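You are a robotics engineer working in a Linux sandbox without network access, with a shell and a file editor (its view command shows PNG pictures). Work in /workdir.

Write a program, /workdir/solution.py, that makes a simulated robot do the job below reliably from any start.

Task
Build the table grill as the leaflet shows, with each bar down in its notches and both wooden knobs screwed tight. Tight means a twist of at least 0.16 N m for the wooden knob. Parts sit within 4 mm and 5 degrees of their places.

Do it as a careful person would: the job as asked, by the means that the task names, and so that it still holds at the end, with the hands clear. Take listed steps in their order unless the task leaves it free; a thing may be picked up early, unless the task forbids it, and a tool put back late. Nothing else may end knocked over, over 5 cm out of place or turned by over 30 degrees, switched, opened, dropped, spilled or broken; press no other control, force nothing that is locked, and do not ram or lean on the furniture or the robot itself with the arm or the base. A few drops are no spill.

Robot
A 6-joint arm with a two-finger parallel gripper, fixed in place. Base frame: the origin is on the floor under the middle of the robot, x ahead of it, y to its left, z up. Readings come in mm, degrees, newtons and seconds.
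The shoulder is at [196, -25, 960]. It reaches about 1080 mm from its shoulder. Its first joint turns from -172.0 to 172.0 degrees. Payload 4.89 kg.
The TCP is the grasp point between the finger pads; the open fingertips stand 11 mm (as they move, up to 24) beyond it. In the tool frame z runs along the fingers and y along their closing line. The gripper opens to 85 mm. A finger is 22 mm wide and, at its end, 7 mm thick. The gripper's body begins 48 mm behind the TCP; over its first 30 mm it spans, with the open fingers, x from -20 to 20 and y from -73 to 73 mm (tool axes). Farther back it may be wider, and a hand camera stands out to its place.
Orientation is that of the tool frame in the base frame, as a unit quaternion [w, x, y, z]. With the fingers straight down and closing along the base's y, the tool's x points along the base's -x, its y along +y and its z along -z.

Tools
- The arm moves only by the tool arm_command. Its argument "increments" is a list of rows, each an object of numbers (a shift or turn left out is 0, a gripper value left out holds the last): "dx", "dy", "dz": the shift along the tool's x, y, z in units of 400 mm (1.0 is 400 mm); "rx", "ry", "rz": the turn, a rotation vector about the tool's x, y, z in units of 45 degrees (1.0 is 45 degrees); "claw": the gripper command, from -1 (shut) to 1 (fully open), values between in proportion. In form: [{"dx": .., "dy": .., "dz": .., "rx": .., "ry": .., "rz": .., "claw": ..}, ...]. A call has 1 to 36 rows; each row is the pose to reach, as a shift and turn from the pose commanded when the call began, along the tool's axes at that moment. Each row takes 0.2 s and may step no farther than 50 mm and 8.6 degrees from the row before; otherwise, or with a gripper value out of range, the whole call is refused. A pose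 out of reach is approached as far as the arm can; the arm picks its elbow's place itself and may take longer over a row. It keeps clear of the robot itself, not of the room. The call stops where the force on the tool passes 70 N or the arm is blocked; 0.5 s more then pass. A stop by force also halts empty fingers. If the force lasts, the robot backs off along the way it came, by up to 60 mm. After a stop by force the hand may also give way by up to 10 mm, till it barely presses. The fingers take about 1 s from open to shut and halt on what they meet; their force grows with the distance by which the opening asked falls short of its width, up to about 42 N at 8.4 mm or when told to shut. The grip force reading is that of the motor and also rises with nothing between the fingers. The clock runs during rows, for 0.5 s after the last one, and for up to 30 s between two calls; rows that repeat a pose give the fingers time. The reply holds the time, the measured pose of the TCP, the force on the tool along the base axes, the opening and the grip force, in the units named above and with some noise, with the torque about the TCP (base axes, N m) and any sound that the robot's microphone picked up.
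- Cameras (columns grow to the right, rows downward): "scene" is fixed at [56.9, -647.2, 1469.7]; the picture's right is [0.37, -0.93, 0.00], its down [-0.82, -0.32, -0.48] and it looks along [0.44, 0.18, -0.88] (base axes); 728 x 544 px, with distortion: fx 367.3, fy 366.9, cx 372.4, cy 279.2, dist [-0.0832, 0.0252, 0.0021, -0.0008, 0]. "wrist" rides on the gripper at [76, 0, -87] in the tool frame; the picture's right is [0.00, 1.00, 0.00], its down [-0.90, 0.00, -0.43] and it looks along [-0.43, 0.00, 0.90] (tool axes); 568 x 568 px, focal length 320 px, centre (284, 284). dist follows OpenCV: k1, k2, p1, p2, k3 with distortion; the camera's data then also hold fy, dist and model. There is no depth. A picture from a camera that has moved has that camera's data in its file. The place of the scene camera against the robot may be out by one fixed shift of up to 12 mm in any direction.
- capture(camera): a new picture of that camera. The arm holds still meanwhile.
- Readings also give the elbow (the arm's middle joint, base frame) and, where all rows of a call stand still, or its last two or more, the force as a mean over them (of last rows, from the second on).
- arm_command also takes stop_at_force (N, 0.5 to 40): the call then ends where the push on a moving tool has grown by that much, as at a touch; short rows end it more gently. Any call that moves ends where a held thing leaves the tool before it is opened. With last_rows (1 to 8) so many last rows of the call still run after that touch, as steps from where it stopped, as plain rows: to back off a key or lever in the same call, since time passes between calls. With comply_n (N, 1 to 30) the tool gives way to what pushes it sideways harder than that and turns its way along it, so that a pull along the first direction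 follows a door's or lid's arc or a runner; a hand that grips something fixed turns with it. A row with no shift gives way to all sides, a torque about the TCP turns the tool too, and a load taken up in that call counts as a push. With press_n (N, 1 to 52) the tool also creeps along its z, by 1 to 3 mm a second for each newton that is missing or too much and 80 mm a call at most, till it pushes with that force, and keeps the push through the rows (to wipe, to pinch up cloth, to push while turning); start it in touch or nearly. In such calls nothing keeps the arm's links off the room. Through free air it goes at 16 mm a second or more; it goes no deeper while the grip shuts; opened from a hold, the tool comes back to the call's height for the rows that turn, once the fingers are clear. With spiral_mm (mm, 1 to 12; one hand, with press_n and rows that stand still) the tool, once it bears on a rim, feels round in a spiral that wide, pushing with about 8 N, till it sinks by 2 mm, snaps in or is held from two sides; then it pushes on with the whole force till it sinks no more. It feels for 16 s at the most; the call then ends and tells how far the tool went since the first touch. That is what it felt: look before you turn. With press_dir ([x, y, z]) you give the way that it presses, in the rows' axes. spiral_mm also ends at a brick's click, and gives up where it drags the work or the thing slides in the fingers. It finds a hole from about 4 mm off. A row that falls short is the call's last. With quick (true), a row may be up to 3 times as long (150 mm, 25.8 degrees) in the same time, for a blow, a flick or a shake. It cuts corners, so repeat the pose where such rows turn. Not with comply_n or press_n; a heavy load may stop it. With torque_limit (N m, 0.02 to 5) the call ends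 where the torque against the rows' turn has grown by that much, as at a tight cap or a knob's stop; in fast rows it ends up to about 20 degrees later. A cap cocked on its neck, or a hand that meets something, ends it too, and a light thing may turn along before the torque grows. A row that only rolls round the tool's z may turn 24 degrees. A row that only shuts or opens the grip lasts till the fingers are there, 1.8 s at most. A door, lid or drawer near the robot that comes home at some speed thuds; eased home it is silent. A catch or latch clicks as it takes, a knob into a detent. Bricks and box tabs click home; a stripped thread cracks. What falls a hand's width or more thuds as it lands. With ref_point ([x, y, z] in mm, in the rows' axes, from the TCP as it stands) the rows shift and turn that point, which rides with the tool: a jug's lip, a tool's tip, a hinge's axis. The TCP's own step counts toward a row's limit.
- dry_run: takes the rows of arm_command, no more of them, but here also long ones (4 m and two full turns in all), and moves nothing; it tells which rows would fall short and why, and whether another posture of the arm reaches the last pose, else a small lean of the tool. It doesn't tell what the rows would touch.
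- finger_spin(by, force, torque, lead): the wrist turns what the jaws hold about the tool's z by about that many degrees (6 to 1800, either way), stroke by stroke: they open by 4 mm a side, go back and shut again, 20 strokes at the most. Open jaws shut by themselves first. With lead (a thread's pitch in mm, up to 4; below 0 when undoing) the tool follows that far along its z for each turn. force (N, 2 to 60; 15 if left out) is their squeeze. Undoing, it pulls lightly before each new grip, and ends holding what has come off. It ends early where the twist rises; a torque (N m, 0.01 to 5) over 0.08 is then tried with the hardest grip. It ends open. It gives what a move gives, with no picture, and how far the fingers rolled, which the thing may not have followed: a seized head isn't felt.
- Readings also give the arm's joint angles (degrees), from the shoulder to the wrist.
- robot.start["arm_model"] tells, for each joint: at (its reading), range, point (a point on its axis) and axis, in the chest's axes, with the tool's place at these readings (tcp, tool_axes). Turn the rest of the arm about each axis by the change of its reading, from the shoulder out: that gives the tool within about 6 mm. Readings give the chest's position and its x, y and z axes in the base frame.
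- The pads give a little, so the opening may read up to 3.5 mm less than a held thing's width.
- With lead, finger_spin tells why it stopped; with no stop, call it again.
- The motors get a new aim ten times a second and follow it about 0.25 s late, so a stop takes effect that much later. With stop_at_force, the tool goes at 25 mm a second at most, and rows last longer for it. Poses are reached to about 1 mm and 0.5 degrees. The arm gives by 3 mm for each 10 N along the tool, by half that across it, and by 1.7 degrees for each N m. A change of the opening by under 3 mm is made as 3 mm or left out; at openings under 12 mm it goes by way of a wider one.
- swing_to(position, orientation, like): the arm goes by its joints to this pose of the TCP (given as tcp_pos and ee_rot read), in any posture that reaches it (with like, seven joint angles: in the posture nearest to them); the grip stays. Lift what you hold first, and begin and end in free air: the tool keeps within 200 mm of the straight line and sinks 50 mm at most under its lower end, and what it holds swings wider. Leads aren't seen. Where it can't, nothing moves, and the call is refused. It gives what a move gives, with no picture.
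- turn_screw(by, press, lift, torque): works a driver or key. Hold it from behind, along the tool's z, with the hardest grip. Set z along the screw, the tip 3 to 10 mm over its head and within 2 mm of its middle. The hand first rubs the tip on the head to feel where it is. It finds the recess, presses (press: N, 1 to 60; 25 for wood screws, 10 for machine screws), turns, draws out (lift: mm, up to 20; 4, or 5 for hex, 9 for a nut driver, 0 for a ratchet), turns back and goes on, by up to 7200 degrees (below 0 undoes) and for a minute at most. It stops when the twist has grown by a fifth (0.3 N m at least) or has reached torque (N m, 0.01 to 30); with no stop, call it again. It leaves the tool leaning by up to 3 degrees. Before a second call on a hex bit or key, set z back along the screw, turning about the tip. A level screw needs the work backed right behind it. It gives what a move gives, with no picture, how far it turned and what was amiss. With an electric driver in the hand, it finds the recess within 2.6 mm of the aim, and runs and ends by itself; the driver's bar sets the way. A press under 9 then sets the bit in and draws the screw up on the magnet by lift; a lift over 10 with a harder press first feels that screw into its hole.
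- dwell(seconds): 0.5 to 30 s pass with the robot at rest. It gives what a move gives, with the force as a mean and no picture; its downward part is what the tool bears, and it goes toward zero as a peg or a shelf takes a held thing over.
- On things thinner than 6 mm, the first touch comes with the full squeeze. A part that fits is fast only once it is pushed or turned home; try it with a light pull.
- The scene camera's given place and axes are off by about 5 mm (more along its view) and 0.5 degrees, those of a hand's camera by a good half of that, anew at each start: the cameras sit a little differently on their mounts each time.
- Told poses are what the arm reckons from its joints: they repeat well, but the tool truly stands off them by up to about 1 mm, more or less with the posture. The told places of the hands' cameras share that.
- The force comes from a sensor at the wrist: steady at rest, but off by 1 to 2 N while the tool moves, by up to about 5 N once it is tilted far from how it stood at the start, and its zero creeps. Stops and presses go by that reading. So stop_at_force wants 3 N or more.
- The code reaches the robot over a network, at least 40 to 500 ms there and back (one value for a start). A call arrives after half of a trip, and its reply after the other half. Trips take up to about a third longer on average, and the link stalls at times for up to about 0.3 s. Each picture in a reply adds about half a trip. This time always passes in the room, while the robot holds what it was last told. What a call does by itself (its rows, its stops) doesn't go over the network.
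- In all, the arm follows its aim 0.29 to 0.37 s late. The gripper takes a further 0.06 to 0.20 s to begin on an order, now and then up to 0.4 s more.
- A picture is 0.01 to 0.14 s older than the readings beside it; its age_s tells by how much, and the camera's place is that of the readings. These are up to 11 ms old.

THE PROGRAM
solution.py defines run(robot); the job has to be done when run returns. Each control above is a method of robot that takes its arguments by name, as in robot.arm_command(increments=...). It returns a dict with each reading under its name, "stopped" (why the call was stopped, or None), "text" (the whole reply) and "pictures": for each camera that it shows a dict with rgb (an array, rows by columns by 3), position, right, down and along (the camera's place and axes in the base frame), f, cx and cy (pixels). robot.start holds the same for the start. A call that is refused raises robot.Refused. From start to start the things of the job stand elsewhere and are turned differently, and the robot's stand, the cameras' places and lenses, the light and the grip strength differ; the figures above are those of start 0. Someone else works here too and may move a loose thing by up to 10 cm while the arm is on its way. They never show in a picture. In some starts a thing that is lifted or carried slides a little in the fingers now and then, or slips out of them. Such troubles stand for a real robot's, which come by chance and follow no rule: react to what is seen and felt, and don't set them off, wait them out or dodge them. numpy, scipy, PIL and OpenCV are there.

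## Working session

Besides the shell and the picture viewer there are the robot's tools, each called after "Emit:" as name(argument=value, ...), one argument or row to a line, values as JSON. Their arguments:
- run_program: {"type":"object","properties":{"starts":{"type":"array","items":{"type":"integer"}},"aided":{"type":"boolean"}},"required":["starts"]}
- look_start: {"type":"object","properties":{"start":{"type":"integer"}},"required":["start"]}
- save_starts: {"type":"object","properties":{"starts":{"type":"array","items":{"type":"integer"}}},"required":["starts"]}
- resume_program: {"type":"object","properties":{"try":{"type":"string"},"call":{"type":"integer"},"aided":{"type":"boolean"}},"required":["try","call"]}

Start 0 reads:
time: 0.0
tcp_pos: [95.5, -552.8, 1119.1]
ee_rot: [0.0, 0.0, 1.0, 0.0]
wrist_force: [0.0, 0.0, 0.0]
moment: [0.0, 0.0, 0.0]
opening: 85.2
gripper_force: 0.1
joint angles: [-100.3, 6.2, 0.0, 86.9, 93.2, 90.0, -100.3]
elbow: [58.9, -46.0, 1382.9]
chest position: [-0.2, -0.1, 960.0]
chest axes: [[1.0, 0.0, 0.0], [0.0, 1.0, 0.0], [0.0, 0.0, 1.0]]
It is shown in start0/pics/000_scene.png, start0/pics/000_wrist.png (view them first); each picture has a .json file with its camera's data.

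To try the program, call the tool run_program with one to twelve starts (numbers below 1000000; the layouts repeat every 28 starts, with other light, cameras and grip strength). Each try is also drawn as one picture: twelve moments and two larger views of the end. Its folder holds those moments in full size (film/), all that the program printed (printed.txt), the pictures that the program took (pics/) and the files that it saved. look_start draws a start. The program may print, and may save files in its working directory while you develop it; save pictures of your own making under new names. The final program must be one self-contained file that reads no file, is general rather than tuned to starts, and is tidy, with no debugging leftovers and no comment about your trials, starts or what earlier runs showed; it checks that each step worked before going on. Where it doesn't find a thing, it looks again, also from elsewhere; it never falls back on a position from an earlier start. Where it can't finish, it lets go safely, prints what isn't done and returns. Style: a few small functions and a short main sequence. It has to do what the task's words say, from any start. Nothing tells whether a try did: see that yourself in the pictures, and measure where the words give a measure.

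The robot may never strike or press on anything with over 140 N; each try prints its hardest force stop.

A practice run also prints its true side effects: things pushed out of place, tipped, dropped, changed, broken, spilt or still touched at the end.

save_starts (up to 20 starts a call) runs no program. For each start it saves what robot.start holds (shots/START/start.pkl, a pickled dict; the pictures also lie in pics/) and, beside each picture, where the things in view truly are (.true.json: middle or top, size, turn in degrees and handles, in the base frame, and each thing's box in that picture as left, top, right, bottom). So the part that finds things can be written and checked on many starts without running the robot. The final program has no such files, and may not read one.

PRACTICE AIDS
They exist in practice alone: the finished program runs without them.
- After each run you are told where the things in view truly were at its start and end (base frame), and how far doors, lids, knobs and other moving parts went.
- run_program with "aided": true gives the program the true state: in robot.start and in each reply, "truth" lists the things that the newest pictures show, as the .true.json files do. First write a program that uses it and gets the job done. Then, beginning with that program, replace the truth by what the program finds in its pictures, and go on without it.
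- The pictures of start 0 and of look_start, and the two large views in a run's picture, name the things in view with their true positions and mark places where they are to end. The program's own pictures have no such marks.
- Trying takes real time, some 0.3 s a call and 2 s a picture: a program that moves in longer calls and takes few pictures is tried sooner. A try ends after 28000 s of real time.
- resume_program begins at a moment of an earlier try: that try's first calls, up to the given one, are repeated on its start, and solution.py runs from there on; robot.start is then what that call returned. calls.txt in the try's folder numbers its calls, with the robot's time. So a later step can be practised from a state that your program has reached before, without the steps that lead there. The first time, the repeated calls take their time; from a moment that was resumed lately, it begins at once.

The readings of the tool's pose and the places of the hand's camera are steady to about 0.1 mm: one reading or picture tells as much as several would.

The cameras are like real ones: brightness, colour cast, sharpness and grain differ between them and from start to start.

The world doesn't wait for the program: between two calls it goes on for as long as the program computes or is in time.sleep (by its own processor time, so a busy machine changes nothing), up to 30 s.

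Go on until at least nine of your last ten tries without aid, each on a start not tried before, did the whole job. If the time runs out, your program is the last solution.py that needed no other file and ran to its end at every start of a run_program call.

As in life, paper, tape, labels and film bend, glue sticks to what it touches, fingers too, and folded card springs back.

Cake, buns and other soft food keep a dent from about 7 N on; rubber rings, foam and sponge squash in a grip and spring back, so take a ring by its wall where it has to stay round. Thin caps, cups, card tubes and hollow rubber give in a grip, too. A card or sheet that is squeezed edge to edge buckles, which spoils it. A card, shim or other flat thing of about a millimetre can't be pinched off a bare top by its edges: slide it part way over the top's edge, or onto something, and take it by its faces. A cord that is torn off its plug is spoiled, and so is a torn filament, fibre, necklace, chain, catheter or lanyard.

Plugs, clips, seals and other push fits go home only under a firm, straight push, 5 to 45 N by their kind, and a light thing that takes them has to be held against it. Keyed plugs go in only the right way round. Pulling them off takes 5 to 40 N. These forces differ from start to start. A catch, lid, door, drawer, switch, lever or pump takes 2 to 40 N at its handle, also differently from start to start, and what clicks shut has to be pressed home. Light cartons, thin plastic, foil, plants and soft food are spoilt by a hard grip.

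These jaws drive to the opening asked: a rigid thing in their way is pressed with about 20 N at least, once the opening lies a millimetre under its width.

```bash
cd /workdir; ls -laR . | head -50; cat start0/pics/*.json; nproc; free -g; python3 -c "import cv2, scipy, numpy; print(cv2.__version__, scipy.__version__, numpy.__version__)"
```

```text
.:
total 16
drwxr-xr-x  4 agent agent 4096 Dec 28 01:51 .
drwxr-xr-x 22 root  root  4096 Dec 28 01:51 ..
drwxr-xr-x  2 agent agent 4096 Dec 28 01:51 pics
drwxr-xr-x  3 agent agent 4096 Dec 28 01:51 start0

./pics:
total 8
drwxr-xr-x 2 agent agent 4096 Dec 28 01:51 .
drwxr-xr-x 4 agent agent 4096 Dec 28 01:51 ..

./start0:
total 12
drwxr-xr-x 3 agent agent 4096 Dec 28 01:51 .
drwxr-xr-x 4 agent agent 4096 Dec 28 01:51 ..
drwxr-xr-x 2 agent agent 4096 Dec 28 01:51 pics

./start0/pics:
total 988
drwxr-xr-x 2 agent agent   4096 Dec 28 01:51 .
drwxr-xr-x 3 agent agent   4096 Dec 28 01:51 ..
-rw-r--r-- 1 agent agent    275 Jan  1  1970 000_scene.json
-rw-r--r-- 1 agent agent 601760 Jan  1  1970 000_scene.png
-rw-r--r-- 1 agent agent    192 Jan  1  1970 000_wrist.json
-rw-r--r-- 1 agent agent 389815 Jan  1  1970 000_wrist.png
{"position": [56.9, -647.2, 1469.7], "right": [0.3684, -0.9297, 0.0], "down": [-0.8179, -0.3241, -0.4753], "along": [0.4419, 0.1751, -0.8798], "f": 367.3, "cx": 372.4, "cy": 279.2, "fy": 366.9, "dist": [-0.0832, 0.0252, 0.0021, -0.0008, 0], "model": "radial", "age_s": 0.109}{"position": [18.7, -553.2, 1206.5], "right": [0.0004, 1.0, -0.0], "down": [0.9035, -0.0004, 0.4286], "along": [0.4286, -0.0002, -0.9035], "f": 320.2, "cx": 284.0, "cy": 284.0, "age_s": 0.086}2
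               total        used        free      shared  buff/cache   available
Mem:               3           0           3           0           0           3
Swap:              0           0           0
4.12.0 1.16.1 2.3.5
```

View /workdir/start0/pics/000_scene.png

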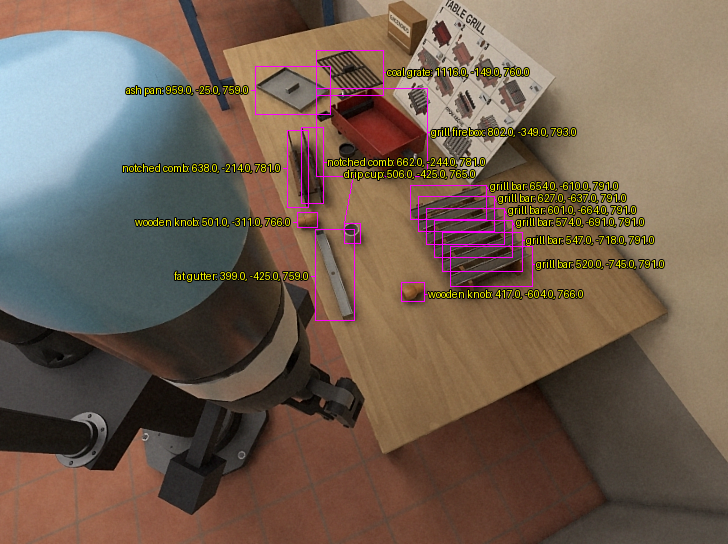

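View /workdir/start0/pics/000_wrist.png

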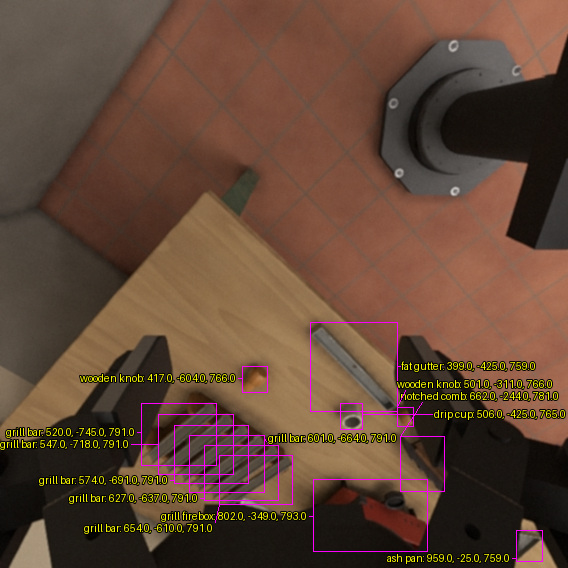

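Emit:
save_starts(
  starts=[0,1,2,3,4,5,6,7,8,9,10,11,12,13],
)

```text
shots/0: start.pkl, pics/000_scene.true.json, pics/000_wrist.true.json
shots/1: start.pkl, pics/000_scene.true.json, pics/000_wrist.true.json
shots/2: start.pkl, pics/000_scene.true.json, pics/000_wrist.true.json
shots/3: start.pkl, pics/000_scene.true.json, pics/000_wrist.true.json
shots/4: start.pkl, pics/000_scene.true.json, pics/000_wrist.true.json
shots/5: start.pkl, pics/000_scene.true.json, pics/000_wrist.true.json
shots/6: start.pkl, pics/000_scene.true.json, pics/000_wrist.true.json
shots/7: start.pkl, pics/000_scene.true.json, pics/000_wrist.true.json
shots/8: start.pkl, pics/000_scene.true.json, pics/000_wrist.true.json
shots/9: start.pkl, pics/000_scene.true.json, pics/000_wrist.true.json
shots/10: start.pkl, pics/000_scene.true.json, pics/000_wrist.true.json
shots/11: start.pkl, pics/000_scene.true.json, pics/000_wrist.true.json
shots/12: start.pkl, pics/000_scene.true.json, pics/000_wrist.true.json
shots/13: start.pkl, pics/000_scene.true.json, pics/000_wrist.true.json
```

Emit:
look_start(
  start=1,
)

```text
time: 0.0
tcp_pos: [413.2, 188.4, 1051.5]
ee_rot: [0.0, 0.0, 1.0, 0.0]
wrist_force: [0.0, 0.0, 0.0]
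moment: [0.0, 0.0, 0.0]
opening: 85.3
gripper_force: 0.0
joint angles: [8.5, -14.6, 0.0, 116.1, 101.5, 90.0, 8.5]
elbow: [-46.8, -9.1, 1371.0]
chest position: [0.2, 0.0, 960.1]
chest axes: [[1.0, 0.0, 0.0], [0.0, 1.0, 0.0], [0.0, 0.0, 1.0]]
pictures: runs/002_start1/pics/000_scene.png, runs/002_start1/pics/000_wrist.png
```

Emit:
save_starts(
  starts=[14,15,16,17,18,19,20,21,22,23,24,25,26,27],
)

```text
shots/14: start.pkl, pics/000_scene.true.json, pics/000_wrist.true.json
shots/15: start.pkl, pics/000_scene.true.json, pics/000_wrist.true.json
shots/16: start.pkl, pics/000_scene.true.json, pics/000_wrist.true.json
shots/17: start.pkl, pics/000_scene.true.json, pics/000_wrist.true.json
shots/18: start.pkl, pics/000_scene.true.json, pics/000_wrist.true.json
shots/19: start.pkl, pics/000_scene.true.json, pics/000_wrist.true.json
shots/20: start.pkl, pics/000_scene.true.json, pics/000_wrist.true.json
shots/21: start.pkl, pics/000_scene.true.json, pics/000_wrist.true.json
shots/22: start.pkl, pics/000_scene.true.json, pics/000_wrist.true.json
shots/23: start.pkl, pics/000_scene.true.json, pics/000_wrist.true.json
shots/24: start.pkl, pics/000_scene.true.json, pics/000_wrist.true.json
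shots/25: start.pkl, pics/000_scene.true.json, pics/000_wrist.true.json
shots/26: start.pkl, pics/000_scene.true.json, pics/000_wrist.true.json
shots/27: start.pkl, pics/000_scene.true.json, pics/000_wrist.true.json
```

```bash
cd /workdir; ls -R shots/0 runs; cat shots/0/pics/000_scene.true.json; python3 -c "
import pickle
d=pickle.load(open('shots/0/start.pkl','rb'))
for k,v in d.items():
    if k=='pictures':
        for c,p in v.items(): print(c,{a:(b if a!='rgb' else b.shape) for a,b in p.items()})
    else: print(k,v)
"
```

```text
runs:
002_start1

runs/002_start1:
pics

runs/002_start1/pics:
000_scene.json
000_scene.png
000_wrist.json
000_wrist.png

shots/0:
pics
start.pkl

shots/0/pics:
000_scene.json
000_scene.png
000_scene.true.json
000_wrist.json
000_wrist.png
000_wrist.true.json
{"time_s": 0.0, "things": [{"name": "grill firebox", "centre": [802.0, -349.0, 793.0], "size": [344.0, 189.0, 86.0], "yaw": -122.0, "tilt": 0, "foot_top_z": [750.0, 836.0], "box": [316, 88, 427, 176]}, {"name": "ash pan", "centre": [959.0, -25.0, 759.0], "size": [200.0, 129.0, 19.0], "yaw": -107.0, "tilt": 0, "foot_top_z": [750.0, 769.0], "box": [255, 66, 330, 114]}, {"name": "coal grate", "centre": [1116.0, -149.0, 760.0], "size": [226.0, 130.0, 21.0], "yaw": 52.0, "tilt": 0, "foot_top_z": [750.0, 771.0], "box": [316, 50, 383, 95]}, {"name": "notched comb", "centre": [638.0, -214.0, 781.0], "size": [252.0, 4.0, 51.0], "yaw": -142.0, "tilt": 0, "foot_top_z": [756.0, 807.0], "box": [287, 130, 308, 207]}, {"name": "notched comb", "centre": [662.0, -244.0, 781.0], "size": [252.0, 4.0, 51.0], "yaw": -142.0, "tilt": 0, "foot_top_z": [756.0, 807.0], "box": [301, 127, 323, 203]}, {"name": "grill bar", "centre": [654.0, -610.0, 791.0], "size": [24.0, 190.0, 23.0], "yaw": -135.0, "tilt": 0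, "foot_top_z": [780.0, 803.0], "box": [410, 185, 486, 219]}, {"name": "grill bar", "centre": [627.0, -637.0, 791.0], "size": [24.0, 190.0, 23.0], "yaw": -135.0, "tilt": 0, "foot_top_z": [780.0, 803.0], "box": [418, 196, 494, 231]}, {"name": "grill bar", "centre": [601.0, -664.0, 791.0], "size": [24.0, 190.0, 23.0], "yaw": -135.0, "tilt": 0, "foot_top_z": [780.0, 803.0], "box": [426, 208, 504, 244]}, {"name": "grill bar", "centre": [574.0, -691.0, 791.0], "size": [24.0, 190.0, 23.0], "yaw": -135.0, "tilt": 0, "foot_top_z": [780.0, 803.0], "box": [434, 220, 512, 257]}, {"name": "grill bar", "centre": [547.0, -718.0, 791.0], "size": [24.0, 190.0, 23.0], "yaw": -135.0, "tilt": 0, "foot_top_z": [780.0, 803.0], "box": [442, 232, 522, 271]}, {"name": "grill bar", "centre": [520.0, -745.0, 791.0], "size": [24.0, 190.0, 23.0], "yaw": -135.0, "tilt": 0, "foot_top_z": [780.0, 803.0], "box": [450, 246, 532, 286]}, {"name": "drip cup", "centre": [506.0, -425.0, 765.0], "size": [36.0, 36.0, 31.0], "yaw": -46.0, "tilt": 0, "foot_top_z": [750.0, 781.0], "box": [344, 223, 360, 243]}, {"name": "fat gutter", "centre": [399.0, -425.0, 759.0], "size": [227.0, 22.0, 19.0], "yaw": -139.0, "tilt": 0, "foot_top_z": [750.0, 769.0], "box": [315, 229, 354, 320]}, {"name": "wooden knob", "centre": [501.0, -311.0, 766.0], "size": [32.0, 32.0, 45.0], "yaw": 128.0, "tilt": 90, "foot_top_z": [750.0, 782.0], "box": [297, 212, 317, 227]}, {"name": "wooden knob", "centre": [417.0, -604.0, 766.0], "size": [32.0, 32.0, 45.0], "yaw": -41.0, "tilt": 90, "foot_top_z": [750.0, 782.0], "box": [401, 282, 424, 301]}]}stopped None
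text time: 0.0
tcp_pos: [95.5, -552.8, 1119.1]
ee_rot: [0.0, 0.0, 1.0, 0.0]
wrist_force: [0.0, 0.0, 0.0]
moment: [0.0, 0.0, 0.0]
opening: 85.2
gripper_force: 0.1
joint angles: [-100.3, 6.2, 0.0, 86.9, 93.2, 90.0, -100.3]
elbow: [58.9, -46.0, 1382.9]
chest position: [-0.2, -0.1, 960.0]
chest axes: [[1.0, 0.0, 0.0], [0.0, 1.0, 0.0], [0.0, 0.0, 1.0]]
time 0.0
tcp_pos [95.5, -552.8, 1119.1]
ee_rot [0.0, 0.0, 1.0, 0.0]
wrist_force [0.0, 0.0, 0.0]
moment [0.0, 0.0, 0.0]
opening 85.2
gripper_force 0.1
joint angles [-100.3, 6.2, 0.0, 86.9, 93.2, 90.0, -100.3]
elbow [58.9, -46.0, 1382.9]
chest position [-0.2, -0.1, 960.0]
chest axes [[1.0, 0.0, 0.0], [0.0, 1.0, 0.0], [0.0, 0.0, 1.0]]
scene {'position': array([  56.9, -647.2, 1469.7]), 'right': array([ 0.3684, -0.9297,  0.    ]), 'down': array([-0.8179, -0.3241, -0.4753]), 'along': array([ 0.4419,  0.1751, -0.8798]), 'f': 367.3, 'cx': 372.4, 'cy': 279.2, 'fy': 366.9, 'dist': array([-0.0832,  0.0252,  0.0021, -0.0008,  0.    ]), 'model': 'radial', 'age_s': 0.109, 'rgb': (544, 728, 3)}
wrist {'position': array([  18.7, -553.2, 1206.5]), 'right': array([ 4.e-04,  1.e+00, -0.e+00]), 'down': array([ 9.035e-01, -4.000e-04,  4.286e-01]), 'along': array([ 4.286e-01, -2.000e-04, -9.035e-01]), 'f': 320.2, 'cx': 284.0, 'cy': 284.0, 'age_s': 0.086, 'rgb': (568, 568, 3)}
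arm_model {'at': [-100.31, 6.2, 0.0, 86.93, 93.17, 90.03, -100.29], 'range': [[-170.0, 170.0], [-95.0, 112.0], [0.0, 0.0], [2.0, 164.0], [-66.0, 273.0], [-170.0, 170.0], [-175.0, 175.0]], 'point': [[60.0, 0.0, 0.0], [195.8, -24.7, 0.0], [195.8, -24.7, 0.0], [58.7, -46.4, 422.5], [-11.4, -431.5, 401.1], [113.6, -454.3, 401.1], [95.6, -552.7, 301.1]], 'axis': [[0.0, 0.0, 1.0], [0.9839, -0.179, 0.0], [0.0, 0.0, 0.0], [0.9839, -0.179, 0.0], [-0.9839, 0.179, 0.0], [0.179, 0.9839, -0.0006], [-0.0007, -0.0005, -1.0]], 'slides': [False, False, False, False, False, False, False], 'tcp': [95.5, -552.8, 159.1], 'tool_axes': [[-1.0, 0.0003, 0.0007], [0.0003, 1.0, -0.0005], [-0.0007, -0.0005, -1.0]]}
```

View /workdir/runs/002_start1/pics/000_scene.png

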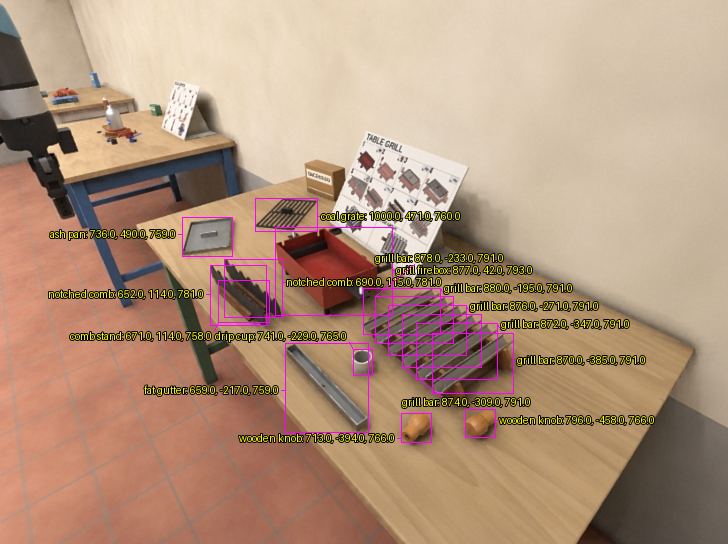

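```bash
cd /workdir; mkdir -p dev; cat > dev/mont.py <<'E'
import pickle, numpy as np, cv2, json
for g in range(0,28,9):
    ims=[]
    for s in range(g,min(g+9,28)):
        d=pickle.load(open(f'shots/{s}/start.pkl','rb'))
        im=d['pictures']['scene']['rgb'][:,:,::-1].copy()
        im=cv2.resize(im,(640,478))
        cv2.putText(im,str(s),(10,30),0,1,(0,255,255),2)
        ims.append(im)
    while len(ims)<9: ims.append(np.zeros_like(ims[0]))
    cv2.imwrite(f'dev/m{g}.png',np.vstack([np.hstack(ims[i:i+3]) for i in (0,3,6)]))
for s in range(28):
    d=pickle.load(open(f'shots/{s}/start.pkl','rb'))
    p=d['pictures']['scene']
    print(s,d['tcp_pos'],d['ee_rot'],d['chest position'],d['joint angles'],p['position'],p['f'],p['rgb'].shape, d['pictures']['wrist']['f'],d['pictures']['wrist']['rgb'].shape)
    t=json.load(open(f'shots/{s}/pics/000_scene.true.json'))['things']
    fb=[x for x in t if x['name']=='grill firebox'][0]
    print('    ',fb['centre'],fb['size'],fb['yaw'],len(t), [x['name'] for x in t].count('grill bar'))
E
python3 dev/mont.py
```

```text
0 [95.5, -552.8, 1119.1] [0.0, 0.0, 1.0, 0.0] [-0.2, -0.1, 960.0] [-100.3, 6.2, 0.0, 86.9, 93.2, 90.0, -100.3] [  56.9 -647.2 1469.7] 367.3 (544, 728, 3) 320.2 (568, 568, 3)
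     [802.0, -349.0, 793.0] [344.0, 189.0, 86.0] -122.0 15 6
1 [413.2, 188.4, 1051.5] [0.0, 0.0, 1.0, 0.0] [0.2, 0.0, 960.1] [8.5, -14.6, 0.0, 116.1, 101.5, 90.0, 8.5] [ 408.6 -640.2 1315.3] 400.4 (544, 728, 3) 320.2 (568, 568, 3)
     [877.0, 42.0, 793.0] [344.0, 189.0, 86.0] 84.0 16 6
2 [473.1, 247.2, 1098.0] [0.001, 0.0, 1.0, 0.001] [-0.1, -0.0, 960.0] [14.7, -3.7, 0.0, 100.2, 96.6, 89.9, 14.7] [ 406.3 -638.6 1314.8] 324.7 (544, 728, 3) 320.2 (568, 568, 3)
     [880.0, 50.0, 793.0] [344.0, 189.0, 86.0] -90.0 15 6
3 [471.6, -330.1, 1059.7] [0.0, 0.0, 1.0, 0.0] [-0.0, -0.0, 960.1] [-53.5, 3.6, 0.0, 98.5, 102.2, 90.0, -53.5] [ 406.6  639.7 1313.7] 375.2 (544, 728, 3) 320.2 (568, 568, 3)
     [859.0, 146.0, 793.0] [344.0, 189.0, 86.0] -85.0 15 6
4 [599.0, -30.2, 1112.1] [0.0, 0.0, 1.0, -0.001] [0.0, 0.0, 959.9] [-17.6, 4.3, 0.0, 90.0, 94.3, 90.1, -17.6] [  61.3  492.8 1316. ] 400.1 (544, 728, 3) 320.2 (568, 568, 3)
     [771.0, 219.0, 793.0] [344.0, 189.0, 86.0] 76.0 16 6
5 [395.5, -353.7, 1071.2] [0.0, 0.0, 1.0, 0.0] [-0.3, 0.0, 959.9] [-62.5, -2.2, 0.0, 102.7, 100.5, 90.0, -62.4] [ 405.9  642.  1471.4] 349.4 (544, 728, 3) 320.2 (568, 568, 3)
     [789.0, 195.0, 793.0] [344.0, 189.0, 86.0] -91.0 15 6
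6 [525.5, 293.7, 1077.5] [0.001, -0.001, 1.0, -0.001] [-0.1, -0.1, 960.1] [18.2, 6.3, 0.0, 92.9, 99.3, 90.1, 18.1] [ 231.6 -641.8 1476.9] 312.6 (544, 728, 3) 320.2 (568, 568, 3)
     [832.0, 201.0, 793.0] [344.0, 189.0, 86.0] -79.0 16 6
7 [490.1, -279.8, 1080.5] [0.0, 0.001, 1.0, 0.0] [-0.0, 0.0, 960.1] [-48.1, 1.2, 0.0, 98.0, 99.2, 90.0, -48.1] [ 404.   639.2 1312.9] 344.1 (544, 728, 3) 320.2 (568, 568, 3)
     [908.0, 142.0, 793.0] [344.0, 189.0, 86.0] -90.0 15 6
8 [404.8, -346.1, 1049.3] [0.0, 0.0, 1.0, 0.0] [-0.1, -0.0, 960.0] [-61.0, -1.5, 0.0, 105.3, 103.8, 90.0, -61.0] [ 404.3  492.8 1470.3] 344.3 (544, 728, 3) 320.2 (568, 568, 3)
     [846.0, 207.0, 793.0] [344.0, 189.0, 86.0] -99.0 15 6
9 [403.6, -401.0, 1022.3] [-0.001, 0.0, 1.0, 0.0] [0.0, 0.0, 959.9] [-64.1, 5.0, 0.0, 102.6, 107.6, 90.0, -64.1] [ 405.3  493.2 1470.4] 379.0 (544, 728, 3) 320.2 (568, 568, 3)
     [838.0, 168.0, 793.0] [344.0, 189.0, 86.0] -97.0 15 6
10 [524.0, -38.1, 1115.0] [0.0, 0.0, 1.0, 0.0] [-0.0, -0.1, 960.0] [-21.4, -6.1, 0.0, 99.9, 93.7, 90.0, -21.4] [  60.8  500.  1472.2] 315.7 (544, 728, 3) 320.2 (568, 568, 3)
     [731.0, 100.0, 793.0] [344.0, 189.0, 86.0] -90.0 16 6
11 [468.2, -276.3, 1029.8] [0.0, 0.0, 1.0, 0.0] [-0.1, 0.2, 960.1] [-49.9, -0.1, 0.0, 106.9, 106.7, 90.0, -49.9] [ 227.2  642.1 1472.1] 361.1 (544, 728, 3) 320.2 (568, 568, 3)
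     [829.0, 157.0, 793.0] [344.0, 189.0, 86.0] -89.0 14 6
12 [548.3, 44.2, 1116.7] [0.001, 0.001, 1.0, 0.0] [0.0, 0.1, 960.0] [-10.7, -2.7, 0.0, 96.5, 93.9, 89.9, -10.7] [ 405.   494.9 1469.5] 358.4 (544, 728, 3) 320.2 (568, 568, 3)
     [715.0, 209.0, 793.0] [344.0, 189.0, 86.0] -87.0 16 6
13 [519.6, 108.4, 1112.2] [0.0, 0.0, 1.0, 0.0] [-0.0, 0.0, 960.1] [-3.2, -5.1, 0.0, 99.4, 94.2, 90.0, -3.2] [  60.2 -494.1 1473.3] 397.9 (544, 728, 3) 320.2 (568, 568, 3)
     [787.0, 74.0, 793.0] [344.0, 189.0, 86.0] -100.0 16 6
14 [559.8, -21.3, 1062.8] [0.0, 0.0, 1.0, 0.0] [0.1, -0.1, 960.1] [-18.0, -0.2, 0.0, 102.0, 101.8, 90.0, -17.9] [ 399.  -487.5 1314.1] 280.1 (544, 728, 3) 320.2 (568, 568, 3)
     [887.0, 190.0, 793.0] [344.0, 189.0, 86.0] -80.0 16 6
15 [585.3, 240.2, 1068.3] [0.0, 0.0, 1.0, 0.0] [-0.1, 0.1, 960.0] [11.1, 10.3, 0.0, 89.7, 100.0, 90.0, 11.2] [ 231.6  495.7 1314. ] 386.3 (544, 728, 3) 320.2 (568, 568, 3)
     [759.0, 44.0, 793.0] [344.0, 189.0, 86.0] -90.0 15 6
16 [473.3, 170.6, 1120.6] [0.0, 0.0, 1.0, 0.0] [-0.0, 0.0, 960.0] [5.0, -8.8, 0.0, 101.4, 92.6, 90.0, 5.0] [ 405.2  639.1 1313.5] 391.7 (544, 728, 3) 320.2 (568, 568, 3)
     [930.0, 167.0, 793.0] [344.0, 189.0, 86.0] -85.0 15 6
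17 [512.6, 170.5, 1113.4] [0.0, 0.0, 1.0, 0.0] [0.0, -0.1, 959.9] [4.6, -3.6, 0.0, 97.8, 94.2, 90.0, 4.5] [  53.7 -638.2 1314. ] 318.9 (544, 728, 3) 320.2 (568, 568, 3)
     [883.0, 119.0, 793.0] [344.0, 189.0, 86.0] -96.0 16 6
18 [614.9, 2.8, 1082.5] [0.0, 0.001, 1.0, 0.0] [0.1, -0.1, 960.0] [-13.7, 6.9, 0.0, 91.6, 98.4, 90.0, -13.6] [  53.4  641.1 1471.1] 304.2 (544, 728, 3) 320.2 (568, 568, 3)
     [946.0, 160.0, 793.0] [344.0, 189.0, 86.0] -101.0 16 6
19 [557.2, -58.3, 1086.7] [0.0, 0.0, 1.0, 0.0] [0.2, -0.2, 959.9] [-22.2, -0.7, 0.0, 99.0, 98.3, 90.0, -22.2] [  60.7  497.4 1472.4] 328.1 (544, 728, 3) 320.2 (568, 568, 3)
     [780.0, 109.0, 793.0] [344.0, 189.0, 86.0] -87.0 16 6
20 [560.0, 19.5, 1042.9] [-0.001, 0.0, 1.0, 0.001] [-0.1, -0.0, 960.0] [-13.3, 0.4, 0.0, 104.3, 104.7, 90.0, -13.3] [ 223.7 -491.8 1470.7] 397.1 (544, 728, 3) 320.2 (568, 568, 3)
     [741.0, 56.0, 793.0] [344.0, 189.0, 86.0] -87.0 16 6
21 [395.8, 300.1, 1059.3] [0.0, 0.0, 1.0, 0.0] [0.1, -0.1, 960.1] [24.5, -7.2, 0.0, 109.1, 101.8, 90.0, 24.4] [  57.7 -640.7 1473.5] 401.1 (544, 728, 3) 320.2 (568, 568, 3)
     [728.0, 243.0, 793.0] [344.0, 189.0, 86.0] -91.0 16 6
22 [465.2, -128.5, 1039.0] [0.0, -0.001, 1.0, 0.0] [0.0, -0.1, 960.1] [-36.0, -10.4, 0.0, 114.7, 104.4, 90.0, -36.1] [ 404.9  495.6 1469.3] 319.9 (544, 728, 3) 320.2 (568, 568, 3)
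     [854.0, 249.0, 793.0] [344.0, 189.0, 86.0] -99.0 16 6
23 [547.0, 334.2, 1114.0] [0.0, 0.0, 1.0, 0.0] [-0.1, -0.1, 960.1] [21.4, 11.3, 0.0, 81.7, 93.1, 90.0, 21.4] [ 224.   638.8 1313.3] 344.4 (544, 728, 3) 320.2 (568, 568, 3)
     [891.0, 160.0, 793.0] [344.0, 189.0, 86.0] -86.0 16 6
24 [530.1, 182.5, 1084.5] [0.0, 0.0, 1.0, 0.0] [-0.1, 0.0, 959.8] [5.8, -0.2, 0.0, 98.8, 98.6, 90.0, 5.8] [  62.6 -491.7 1319.7] 303.9 (544, 728, 3) 320.2 (568, 568, 3)
     [895.0, 152.0, 793.0] [344.0, 189.0, 86.0] -93.0 16 6
25 [555.0, 76.3, 1033.5] [0.0, 0.001, 1.0, 0.0] [-0.0, -0.2, 959.9] [-6.7, 0.9, 0.0, 105.4, 106.2, 90.0, -6.7] [ 230.4  644.4 1313.2] 419.9 (544, 728, 3) 320.2 (568, 568, 3)
     [762.0, 212.0, 793.0] [344.0, 189.0, 86.0] -87.0 16 6
26 [601.8, -152.1, 1104.7] [0.0, 0.0, 1.0, 0.0] [-0.0, -0.0, 960.0] [-29.4, 7.6, 0.0, 87.5, 95.1, 90.0, -29.5] [ 229.3 -491.8 1314.4] 354.4 (544, 728, 3) 320.2 (568, 568, 3)
     [912.0, 174.0, 793.0] [344.0, 189.0, 86.0] 91.0 16 6
27 [420.5, -270.9, 1085.5] [0.0, -0.003, 1.0, 0.0] [-0.1, -0.1, 959.9] [-54.2, -7.8, 0.0, 105.6, 97.8, 90.0, -54.5] [ 225.   491.8 1471.2] 320.1 (544, 728, 3) 320.2 (568, 568, 3)
     [805.0, 154.0, 793.0] [344.0, 189.0, 86.0] -105.0 15 6
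```

View /workdir/dev/m0.png

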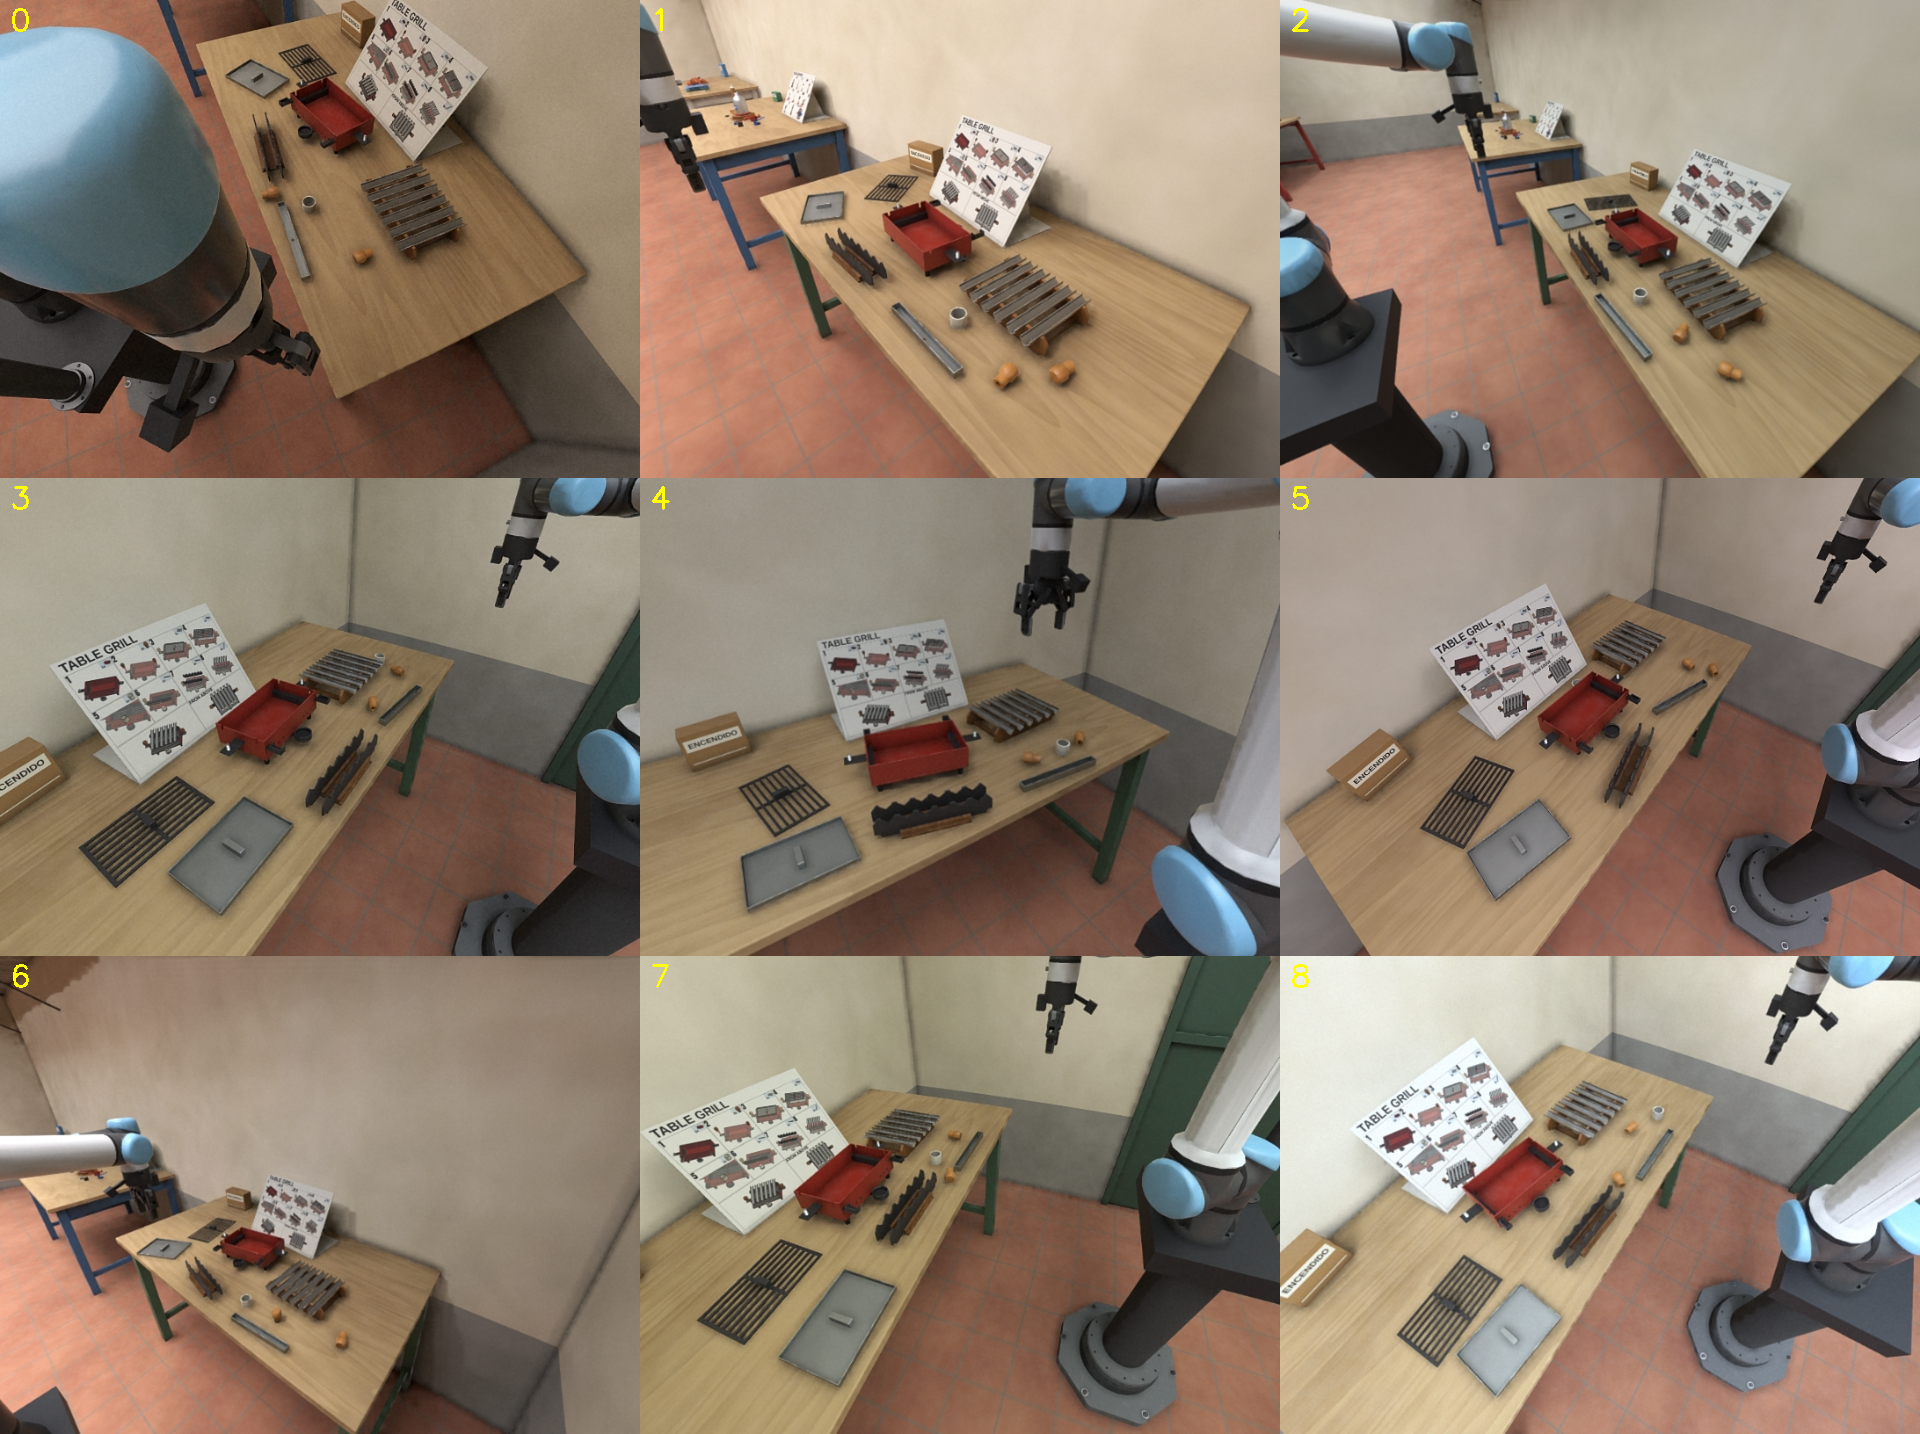

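```bash
cd /workdir; cat > dev/truth.py <<'E'
import json
ab={'grill firebox':'FB','ash pan':'pan','coal grate':'grate','notched comb':'comb','grill bar':'bar','drip cup':'cup','fat gutter':'gut','wooden knob':'knob','comb stand':'stand'}
for s in range(28):
    t=json.load(open(f'shots/{s}/pics/000_scene.true.json'))['things']
    out=[];nb=0
    for x in t:
        if x['name']=='grill bar':
            nb+=1
            if nb not in(1,6): continue
        if x['name']=='comb stand': continue
        out.append(f"{ab.get(x['name'],x['name'])}({x['centre'][0]:.0f},{x['centre'][1]:.0f},{x['yaw']:.0f}{'' if x['tilt'] in (0,) else ',t%d'%x['tilt']})")
    print(s,' '.join(out))
import collections
c=collections.Counter()
for s in range(28):
    for x in json.load(open(f'shots/{s}/pics/000_scene.true.json'))['things']:
        c[(x['name'],tuple(x['size']),tuple(x['foot_top_z']),tuple(x.keys()))]+=1
for k,v in c.items(): print(k[:3],v)
E
python3 dev/truth.py
```

```text
0 FB(802,-349,-122) pan(959,-25,-107) grate(1116,-149,52) comb(638,-214,-142) comb(662,-244,-142) bar(654,-610,-135) bar(520,-745,-135) cup(506,-425,-46) gut(399,-425,-139) knob(501,-311,128,t90) knob(417,-604,-41,t90)
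1 FB(877,42,84) pan(736,490,63) grate(1000,471,-143) comb(652,114,-88) comb(690,115,-88) bar(880,-195,-93) bar(870,-385,-93) cup(741,-229,-104) gut(659,-217,88) knob(796,-458,-7,t90) knob(713,-394,-172,t90)
2 FB(880,50,-90) pan(772,366,90) grate(995,420,-14) comb(685,45,-94) comb(723,43,-94) bar(931,-174,-94) bar(919,-363,-94) cup(762,-178,147) gut(669,-231,-87) knob(780,-328,27,t90) knob(804,-458,-60,t90)
3 FB(859,146,-85) pan(721,452,-89) grate(902,507,-91) comb(621,182,-89) comb(659,183,-89) bar(856,-82,-89) bar(861,-272,-89) cup(812,-364,44) gut(639,-153,-96) knob(727,-326,-14,t90) knob(708,-98,115,t90)
4 FB(771,219,76) pan(607,540,-89) grate(823,543,-165) comb(546,277,-105) comb(583,267,-105) bar(792,-33,-85) bar(808,-222,-85) cup(594,-140,176) gut(524,-59,84) knob(604,-38,-138,t90) knob(599,-213,131,t90) bar rack(800,-127,-85)
5 FB(789,195,-91) pan(704,575,78) grate(896,568,-75) comb(597,247,-77) comb(634,255,-77) bar(908,-69,-93) bar(899,-259,-93) cup(926,99,86) gut(629,-63,-108) knob(596,-244,130,t90) knob(680,-219,161,t90)
6 FB(832,201,-79) pan(642,584,-65) grate(886,563,16) comb(603,231,-100) comb(641,224,-100) bar(810,-35,-90) bar(810,-225,-90) cup(649,7,149) gut(590,-120,-86) knob(662,-130,-108) knob(713,-345,19,t90)
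7 FB(908,142,-90) pan(724,469,-89) grate(936,462,-90) comb(723,153,-90) comb(761,154,-90) bar(945,-85,-90) bar(945,-275,-90) cup(775,-80,-85) gut(693,-169,-90) knob(772,-235,-2,t90) knob(699,-13,-67,t90)
8 FB(846,207,-99) pan(637,521,-96) grate(800,545,-88) comb(608,203,-94) comb(646,201,-94) bar(877,-57,-93) bar(867,-247,-93) cup(667,-284,149) gut(595,-120,-90) knob(640,31,141,t90) knob(712,-174,82,t90)
9 FB(838,168,-97) pan(661,493,-86) grate(893,523,79) comb(572,142,-88) comb(610,143,-88) bar(822,-82,-78) bar(861,-268,-78) cup(661,24,1) gut(586,-179,-86) knob(682,-328,108,t90) knob(802,-384,-2,t90)
10 FB(731,100,-90) pan(618,436,122) grate(834,425,-76) comb(530,166,-83) comb(568,170,-83) bar(758,-126,-92) bar(752,-316,-92) cup(560,-19,-170) gut(553,-234,87) knob(907,-313,136,t90) knob(619,-129,63,t90)
11 FB(829,157,-89) pan(698,515,-85) grate(915,489,64) comb(652,55,-79) comb(689,62,-79) bar(919,-91,-105) bar(868,-274,-105) cup(736,-193,169) gut(629,-209,93) knob(855,-361,-159,t90)
12 FB(715,209,-87) pan(603,598,102) grate(864,537,157) comb(522,154,-87) comb(560,155,-87) bar(840,-72,-94) bar(826,-262,-94) cup(863,119,139) gut(527,-126,-83) knob(683,-105,-37,t90) knob(654,-226,-126,t90)
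13 FB(787,74,-100) pan(641,425,82) grate(960,416,-97) comb(544,107,-105) comb(580,97,-105) bar(833,-179,-94) bar(820,-368,-94) cup(672,-182,74) gut(525,-162,-92) knob(687,-403,-89,t90) knob(639,-255,-26,t90)
14 FB(887,190,-80) pan(732,504,-77) grate(974,528,-14) comb(660,186,-104) comb(696,176,-104) bar(869,-99,-90) bar(870,-289,-90) cup(701,-34,-123) gut(636,-230,-99) knob(705,-181,69,t90) knob(711,-288,166,t90)
15 FB(759,44,-90) pan(671,370,-76) grate(889,375,76) comb(582,104,-81) comb(620,111,-81) bar(818,-191,-94) bar(805,-380,-94) gut(669,-290,-84) knob(855,-458,141,t90) knob(588,-183,99,t90)
16 FB(930,167,-85) pan(741,457,-90) grate(960,488,25) comb(735,158,-76) comb(771,167,-76) bar(908,-82,-92) bar(903,-272,-92) cup(675,-125,-34) gut(1003,-403,-3) knob(709,-55,-152,t90) knob(713,-241,-135,t90)
17 FB(883,119,-96) pan(738,426,-81) grate(996,457,-72) comb(689,87,-92) comb(727,86,-92) bar(927,-121,-85) bar(943,-311,-85) cup(791,-148,-78) gut(667,-181,79) knob(752,-239,-160,t90) knob(739,-373,55,t90)
18 FB(946,160,-101) pan(726,498,-85) grate(955,520,123) comb(697,145,-106) comb(733,135,-106) bar(918,-74,-90) bar(918,-264,-90) cup(766,-53,-84) gut(677,-126,-87) knob(771,-125,-54,t90) knob(765,-234,87,t90)
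19 FB(780,109,-87) pan(633,548,86) grate(876,435,-153) comb(577,107,-84) comb(614,112,-84) bar(824,-130,-88) bar(831,-320,-88) cup(670,-346,-159) gut(606,-283,86) knob(596,-79,-156,t90) knob(834,-446,132,t90)
20 FB(741,56,-87) pan(587,361,81) grate(809,382,-61) comb(537,-7,-79) comb(574,1,-79) bar(791,-175,-83) bar(815,-364,-83) cup(614,-188,-165) gut(630,-344,-70) knob(699,-503,90,t90) knob(553,-174,109,t90)
21 FB(728,243,-91) pan(620,626,72) grate(883,572,-58) comb(543,308,-95) comb(581,304,-95) bar(833,-65,-111) bar(765,-243,-111) cup(860,33,-88) gut(535,-127,-92) knob(597,-111,-23,t90) knob(629,-202,-51,t90)
22 FB(854,249,-99) pan(649,634,98) grate(910,633,165) comb(604,239,-102) comb(641,231,-102) bar(806,9,-85) bar(822,-181,-85) cup(659,29,-18) gut(592,-94,-92) knob(645,-49,-88) knob(874,-307,8,t90) bar rack(814,-86,-85)
23 FB(891,160,-86) pan(710,498,-88) grate(926,523,-21) comb(646,178,-84) comb(684,182,-84) bar(878,-105,-90) bar(879,-295,-90) cup(687,-290,167) gut(749,-294,-89) knob(662,-130,118,t90) knob(716,-53,-176,t90)
24 FB(895,152,-93) pan(753,531,-115) grate(988,511,-110) comb(712,252,-95) comb(750,248,-95) bar(900,-92,-80) bar(934,-279,-80) cup(762,-78,-98) gut(693,-106,-88) knob(754,-268,25,t90) knob(737,-331,84,t90)
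25 FB(762,212,-87) pan(627,527,111) grate(822,542,-94) comb(539,245,-80) comb(577,251,-80) bar(854,-61,-96) bar(835,-250,-96) cup(611,35,175) gut(598,-124,-108) knob(662,-292,21,t90) knob(551,45,66,t90)
26 FB(912,174,91) pan(676,412,76) grate(913,549,145) comb(653,115,-74) comb(689,125,-74) bar(839,-100,-79) bar(875,-287,-79) cup(696,-140,106) gut(615,-208,-90) knob(769,18,-81,t90) knob(690,-261,21,t90) bar rack(857,-194,-79)
27 FB(805,154,-105) pan(644,502,-111) grate(872,532,-90) comb(593,92,-95) comb(631,89,-95) bar(803,-113,-87) bar(813,-302,-87) cup(667,-333,38) gut(585,-216,-87) knob(820,-372,-168,t90) knob(667,-215,74,t90)
('grill firebox', (344.0, 189.0, 86.0), (750.0, 836.0)) 28
('ash pan', (200.0, 129.0, 19.0), (750.0, 769.0)) 28
('coal grate', (226.0, 130.0, 21.0), (750.0, 771.0)) 28
('notched comb', (252.0, 4.0, 51.0), (756.0, 807.0)) 56
('grill bar', (24.0, 190.0, 23.0), (780.0, 803.0)) 168
('drip cup', (36.0, 36.0, 31.0), (750.0, 781.0)) 27
('fat gutter', (227.0, 22.0, 19.0), (750.0, 769.0)) 28
('wooden knob', (32.0, 32.0, 45.0), (750.0, 782.0)) 53
('comb stand', (150.0, 66.0, 17.0), (750.0, 767.0)) 15
('bar rack', (252.0, 136.0, 51.0), (750.0, 801.0)) 3
('wooden knob', (32.0, 32.0, 45.0), (750.0, 795.0)) 2
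```

```bash
cd /workdir; cat > dev/base.py <<'E'
import numpy as np, cv2, pickle, json
from scipy.spatial.transform import Rotation as Rot

def quat_R(q): return Rot.from_quat([q[1],q[2],q[3],q[0]]).as_matrix()
def Rz(a): return Rot.from_euler('z',a,degrees=True).as_matrix()
def Ry(a): return Rot.from_euler('y',a,degrees=True).as_matrix()
def Rx(a): return Rot.from_euler('x',a,degrees=True).as_matrix()
DOWN=np.diag([-1.,1,-1])
def tool(yaw,pitch=0): return Rz(yaw)@Ry(-pitch)@DOWN
CAM=np.array([76.,0,-87]); ALONG=np.array([-0.4286,0,0.9035])
class Arm:
    def __init__(s,robot):
        s.r=robot; s.take(robot.start); s.claw=1.0; s.n=0; s.log=[]
    def take(s,rep):
        s.rep=rep; s.p=np.array(rep['tcp_pos'],float); s.R=quat_R(rep['ee_rot']); return rep
    def rows(s,way,claw,step=45,astep=8):
        rows=[];p0,R0=s.p,s.R
        for p,R in way:
            p=np.array(p,float)
            rv=Rot.from_matrix(R0.T@R).as_rotvec()
            n=max(1,int(np.ceil(max(np.linalg.norm(p-p0)/step,np.degrees(np.linalg.norm(rv))/astep))))
            for i in range(1,n+1):
                rows.append((p0+(p-p0)*i/n,R0@Rot.from_rotvec(rv*i/n).as_matrix()))
            p0,R0=p,R
        return rows
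    def enc(s,rows,claw):
        out=[]
        for p,R in rows:
            d=s.R.T@(p-s.p)/400; r=np.degrees(Rot.from_matrix(s.R.T@R).as_rotvec())/45
            out.append(dict(dx=d[0],dy=d[1],dz=d[2],rx=r[0],ry=r[1],rz=r[2],claw=claw))
        return [{k:float(v) for k,v in o.items()} for o in out]
    def go(s,p,R=None,claw=None,step=45,astep=8,hold=0,**kw):
        R=s.R if R is None else R
        if claw is not None: s.claw=claw
        while True:
            rows=s.rows([(p,R)],s.claw,step,astep)
            last=len(rows)+hold<=36
            rows=rows+[rows[-1]]*hold if last else rows[:30]
            s.take(s.r.arm_command(increments=s.enc(rows,s.claw),**kw))
            if last or s.rep['stopped']: break
        print('go',np.round(p,1),'->',s.p,'rot err',np.round(np.degrees(Rot.from_matrix(s.R.T@R).magnitude()),2),s.rep['stopped'],s.rep['wrist_force'],s.rep['opening'],s.rep['time'])
        return s.rep
    def snap(s,cam='wrist'):
        rep=s.take(s.r.capture(camera=cam)); return rep['pictures'][cam]
    def view(s,target,dist,yaw,tilt,**kw):
        R=tool(yaw,tilt-25.38)
        c=np.array(target,float)-dist*(R@ALONG)
        s.go(c-R@CAM,R,**kw)
        return s.snap()
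E
cat > dev/ex1.py <<'E'
def run(robot):
    a=Arm(robot)
    a.go([600,200,1100],tool(0))
    print(a.rep['text'],a.rep.keys(),a.rep['pictures'].keys())
    a.view([800,200,780],420,0,10)
    a.view([1020,200,900],400,0,60)
    a.view([1020,200,900],300,0,60)
    print(a.rep['text'])
E
cat dev/base.py dev/ex1.py > solution.py
```

```text
(no output)
```

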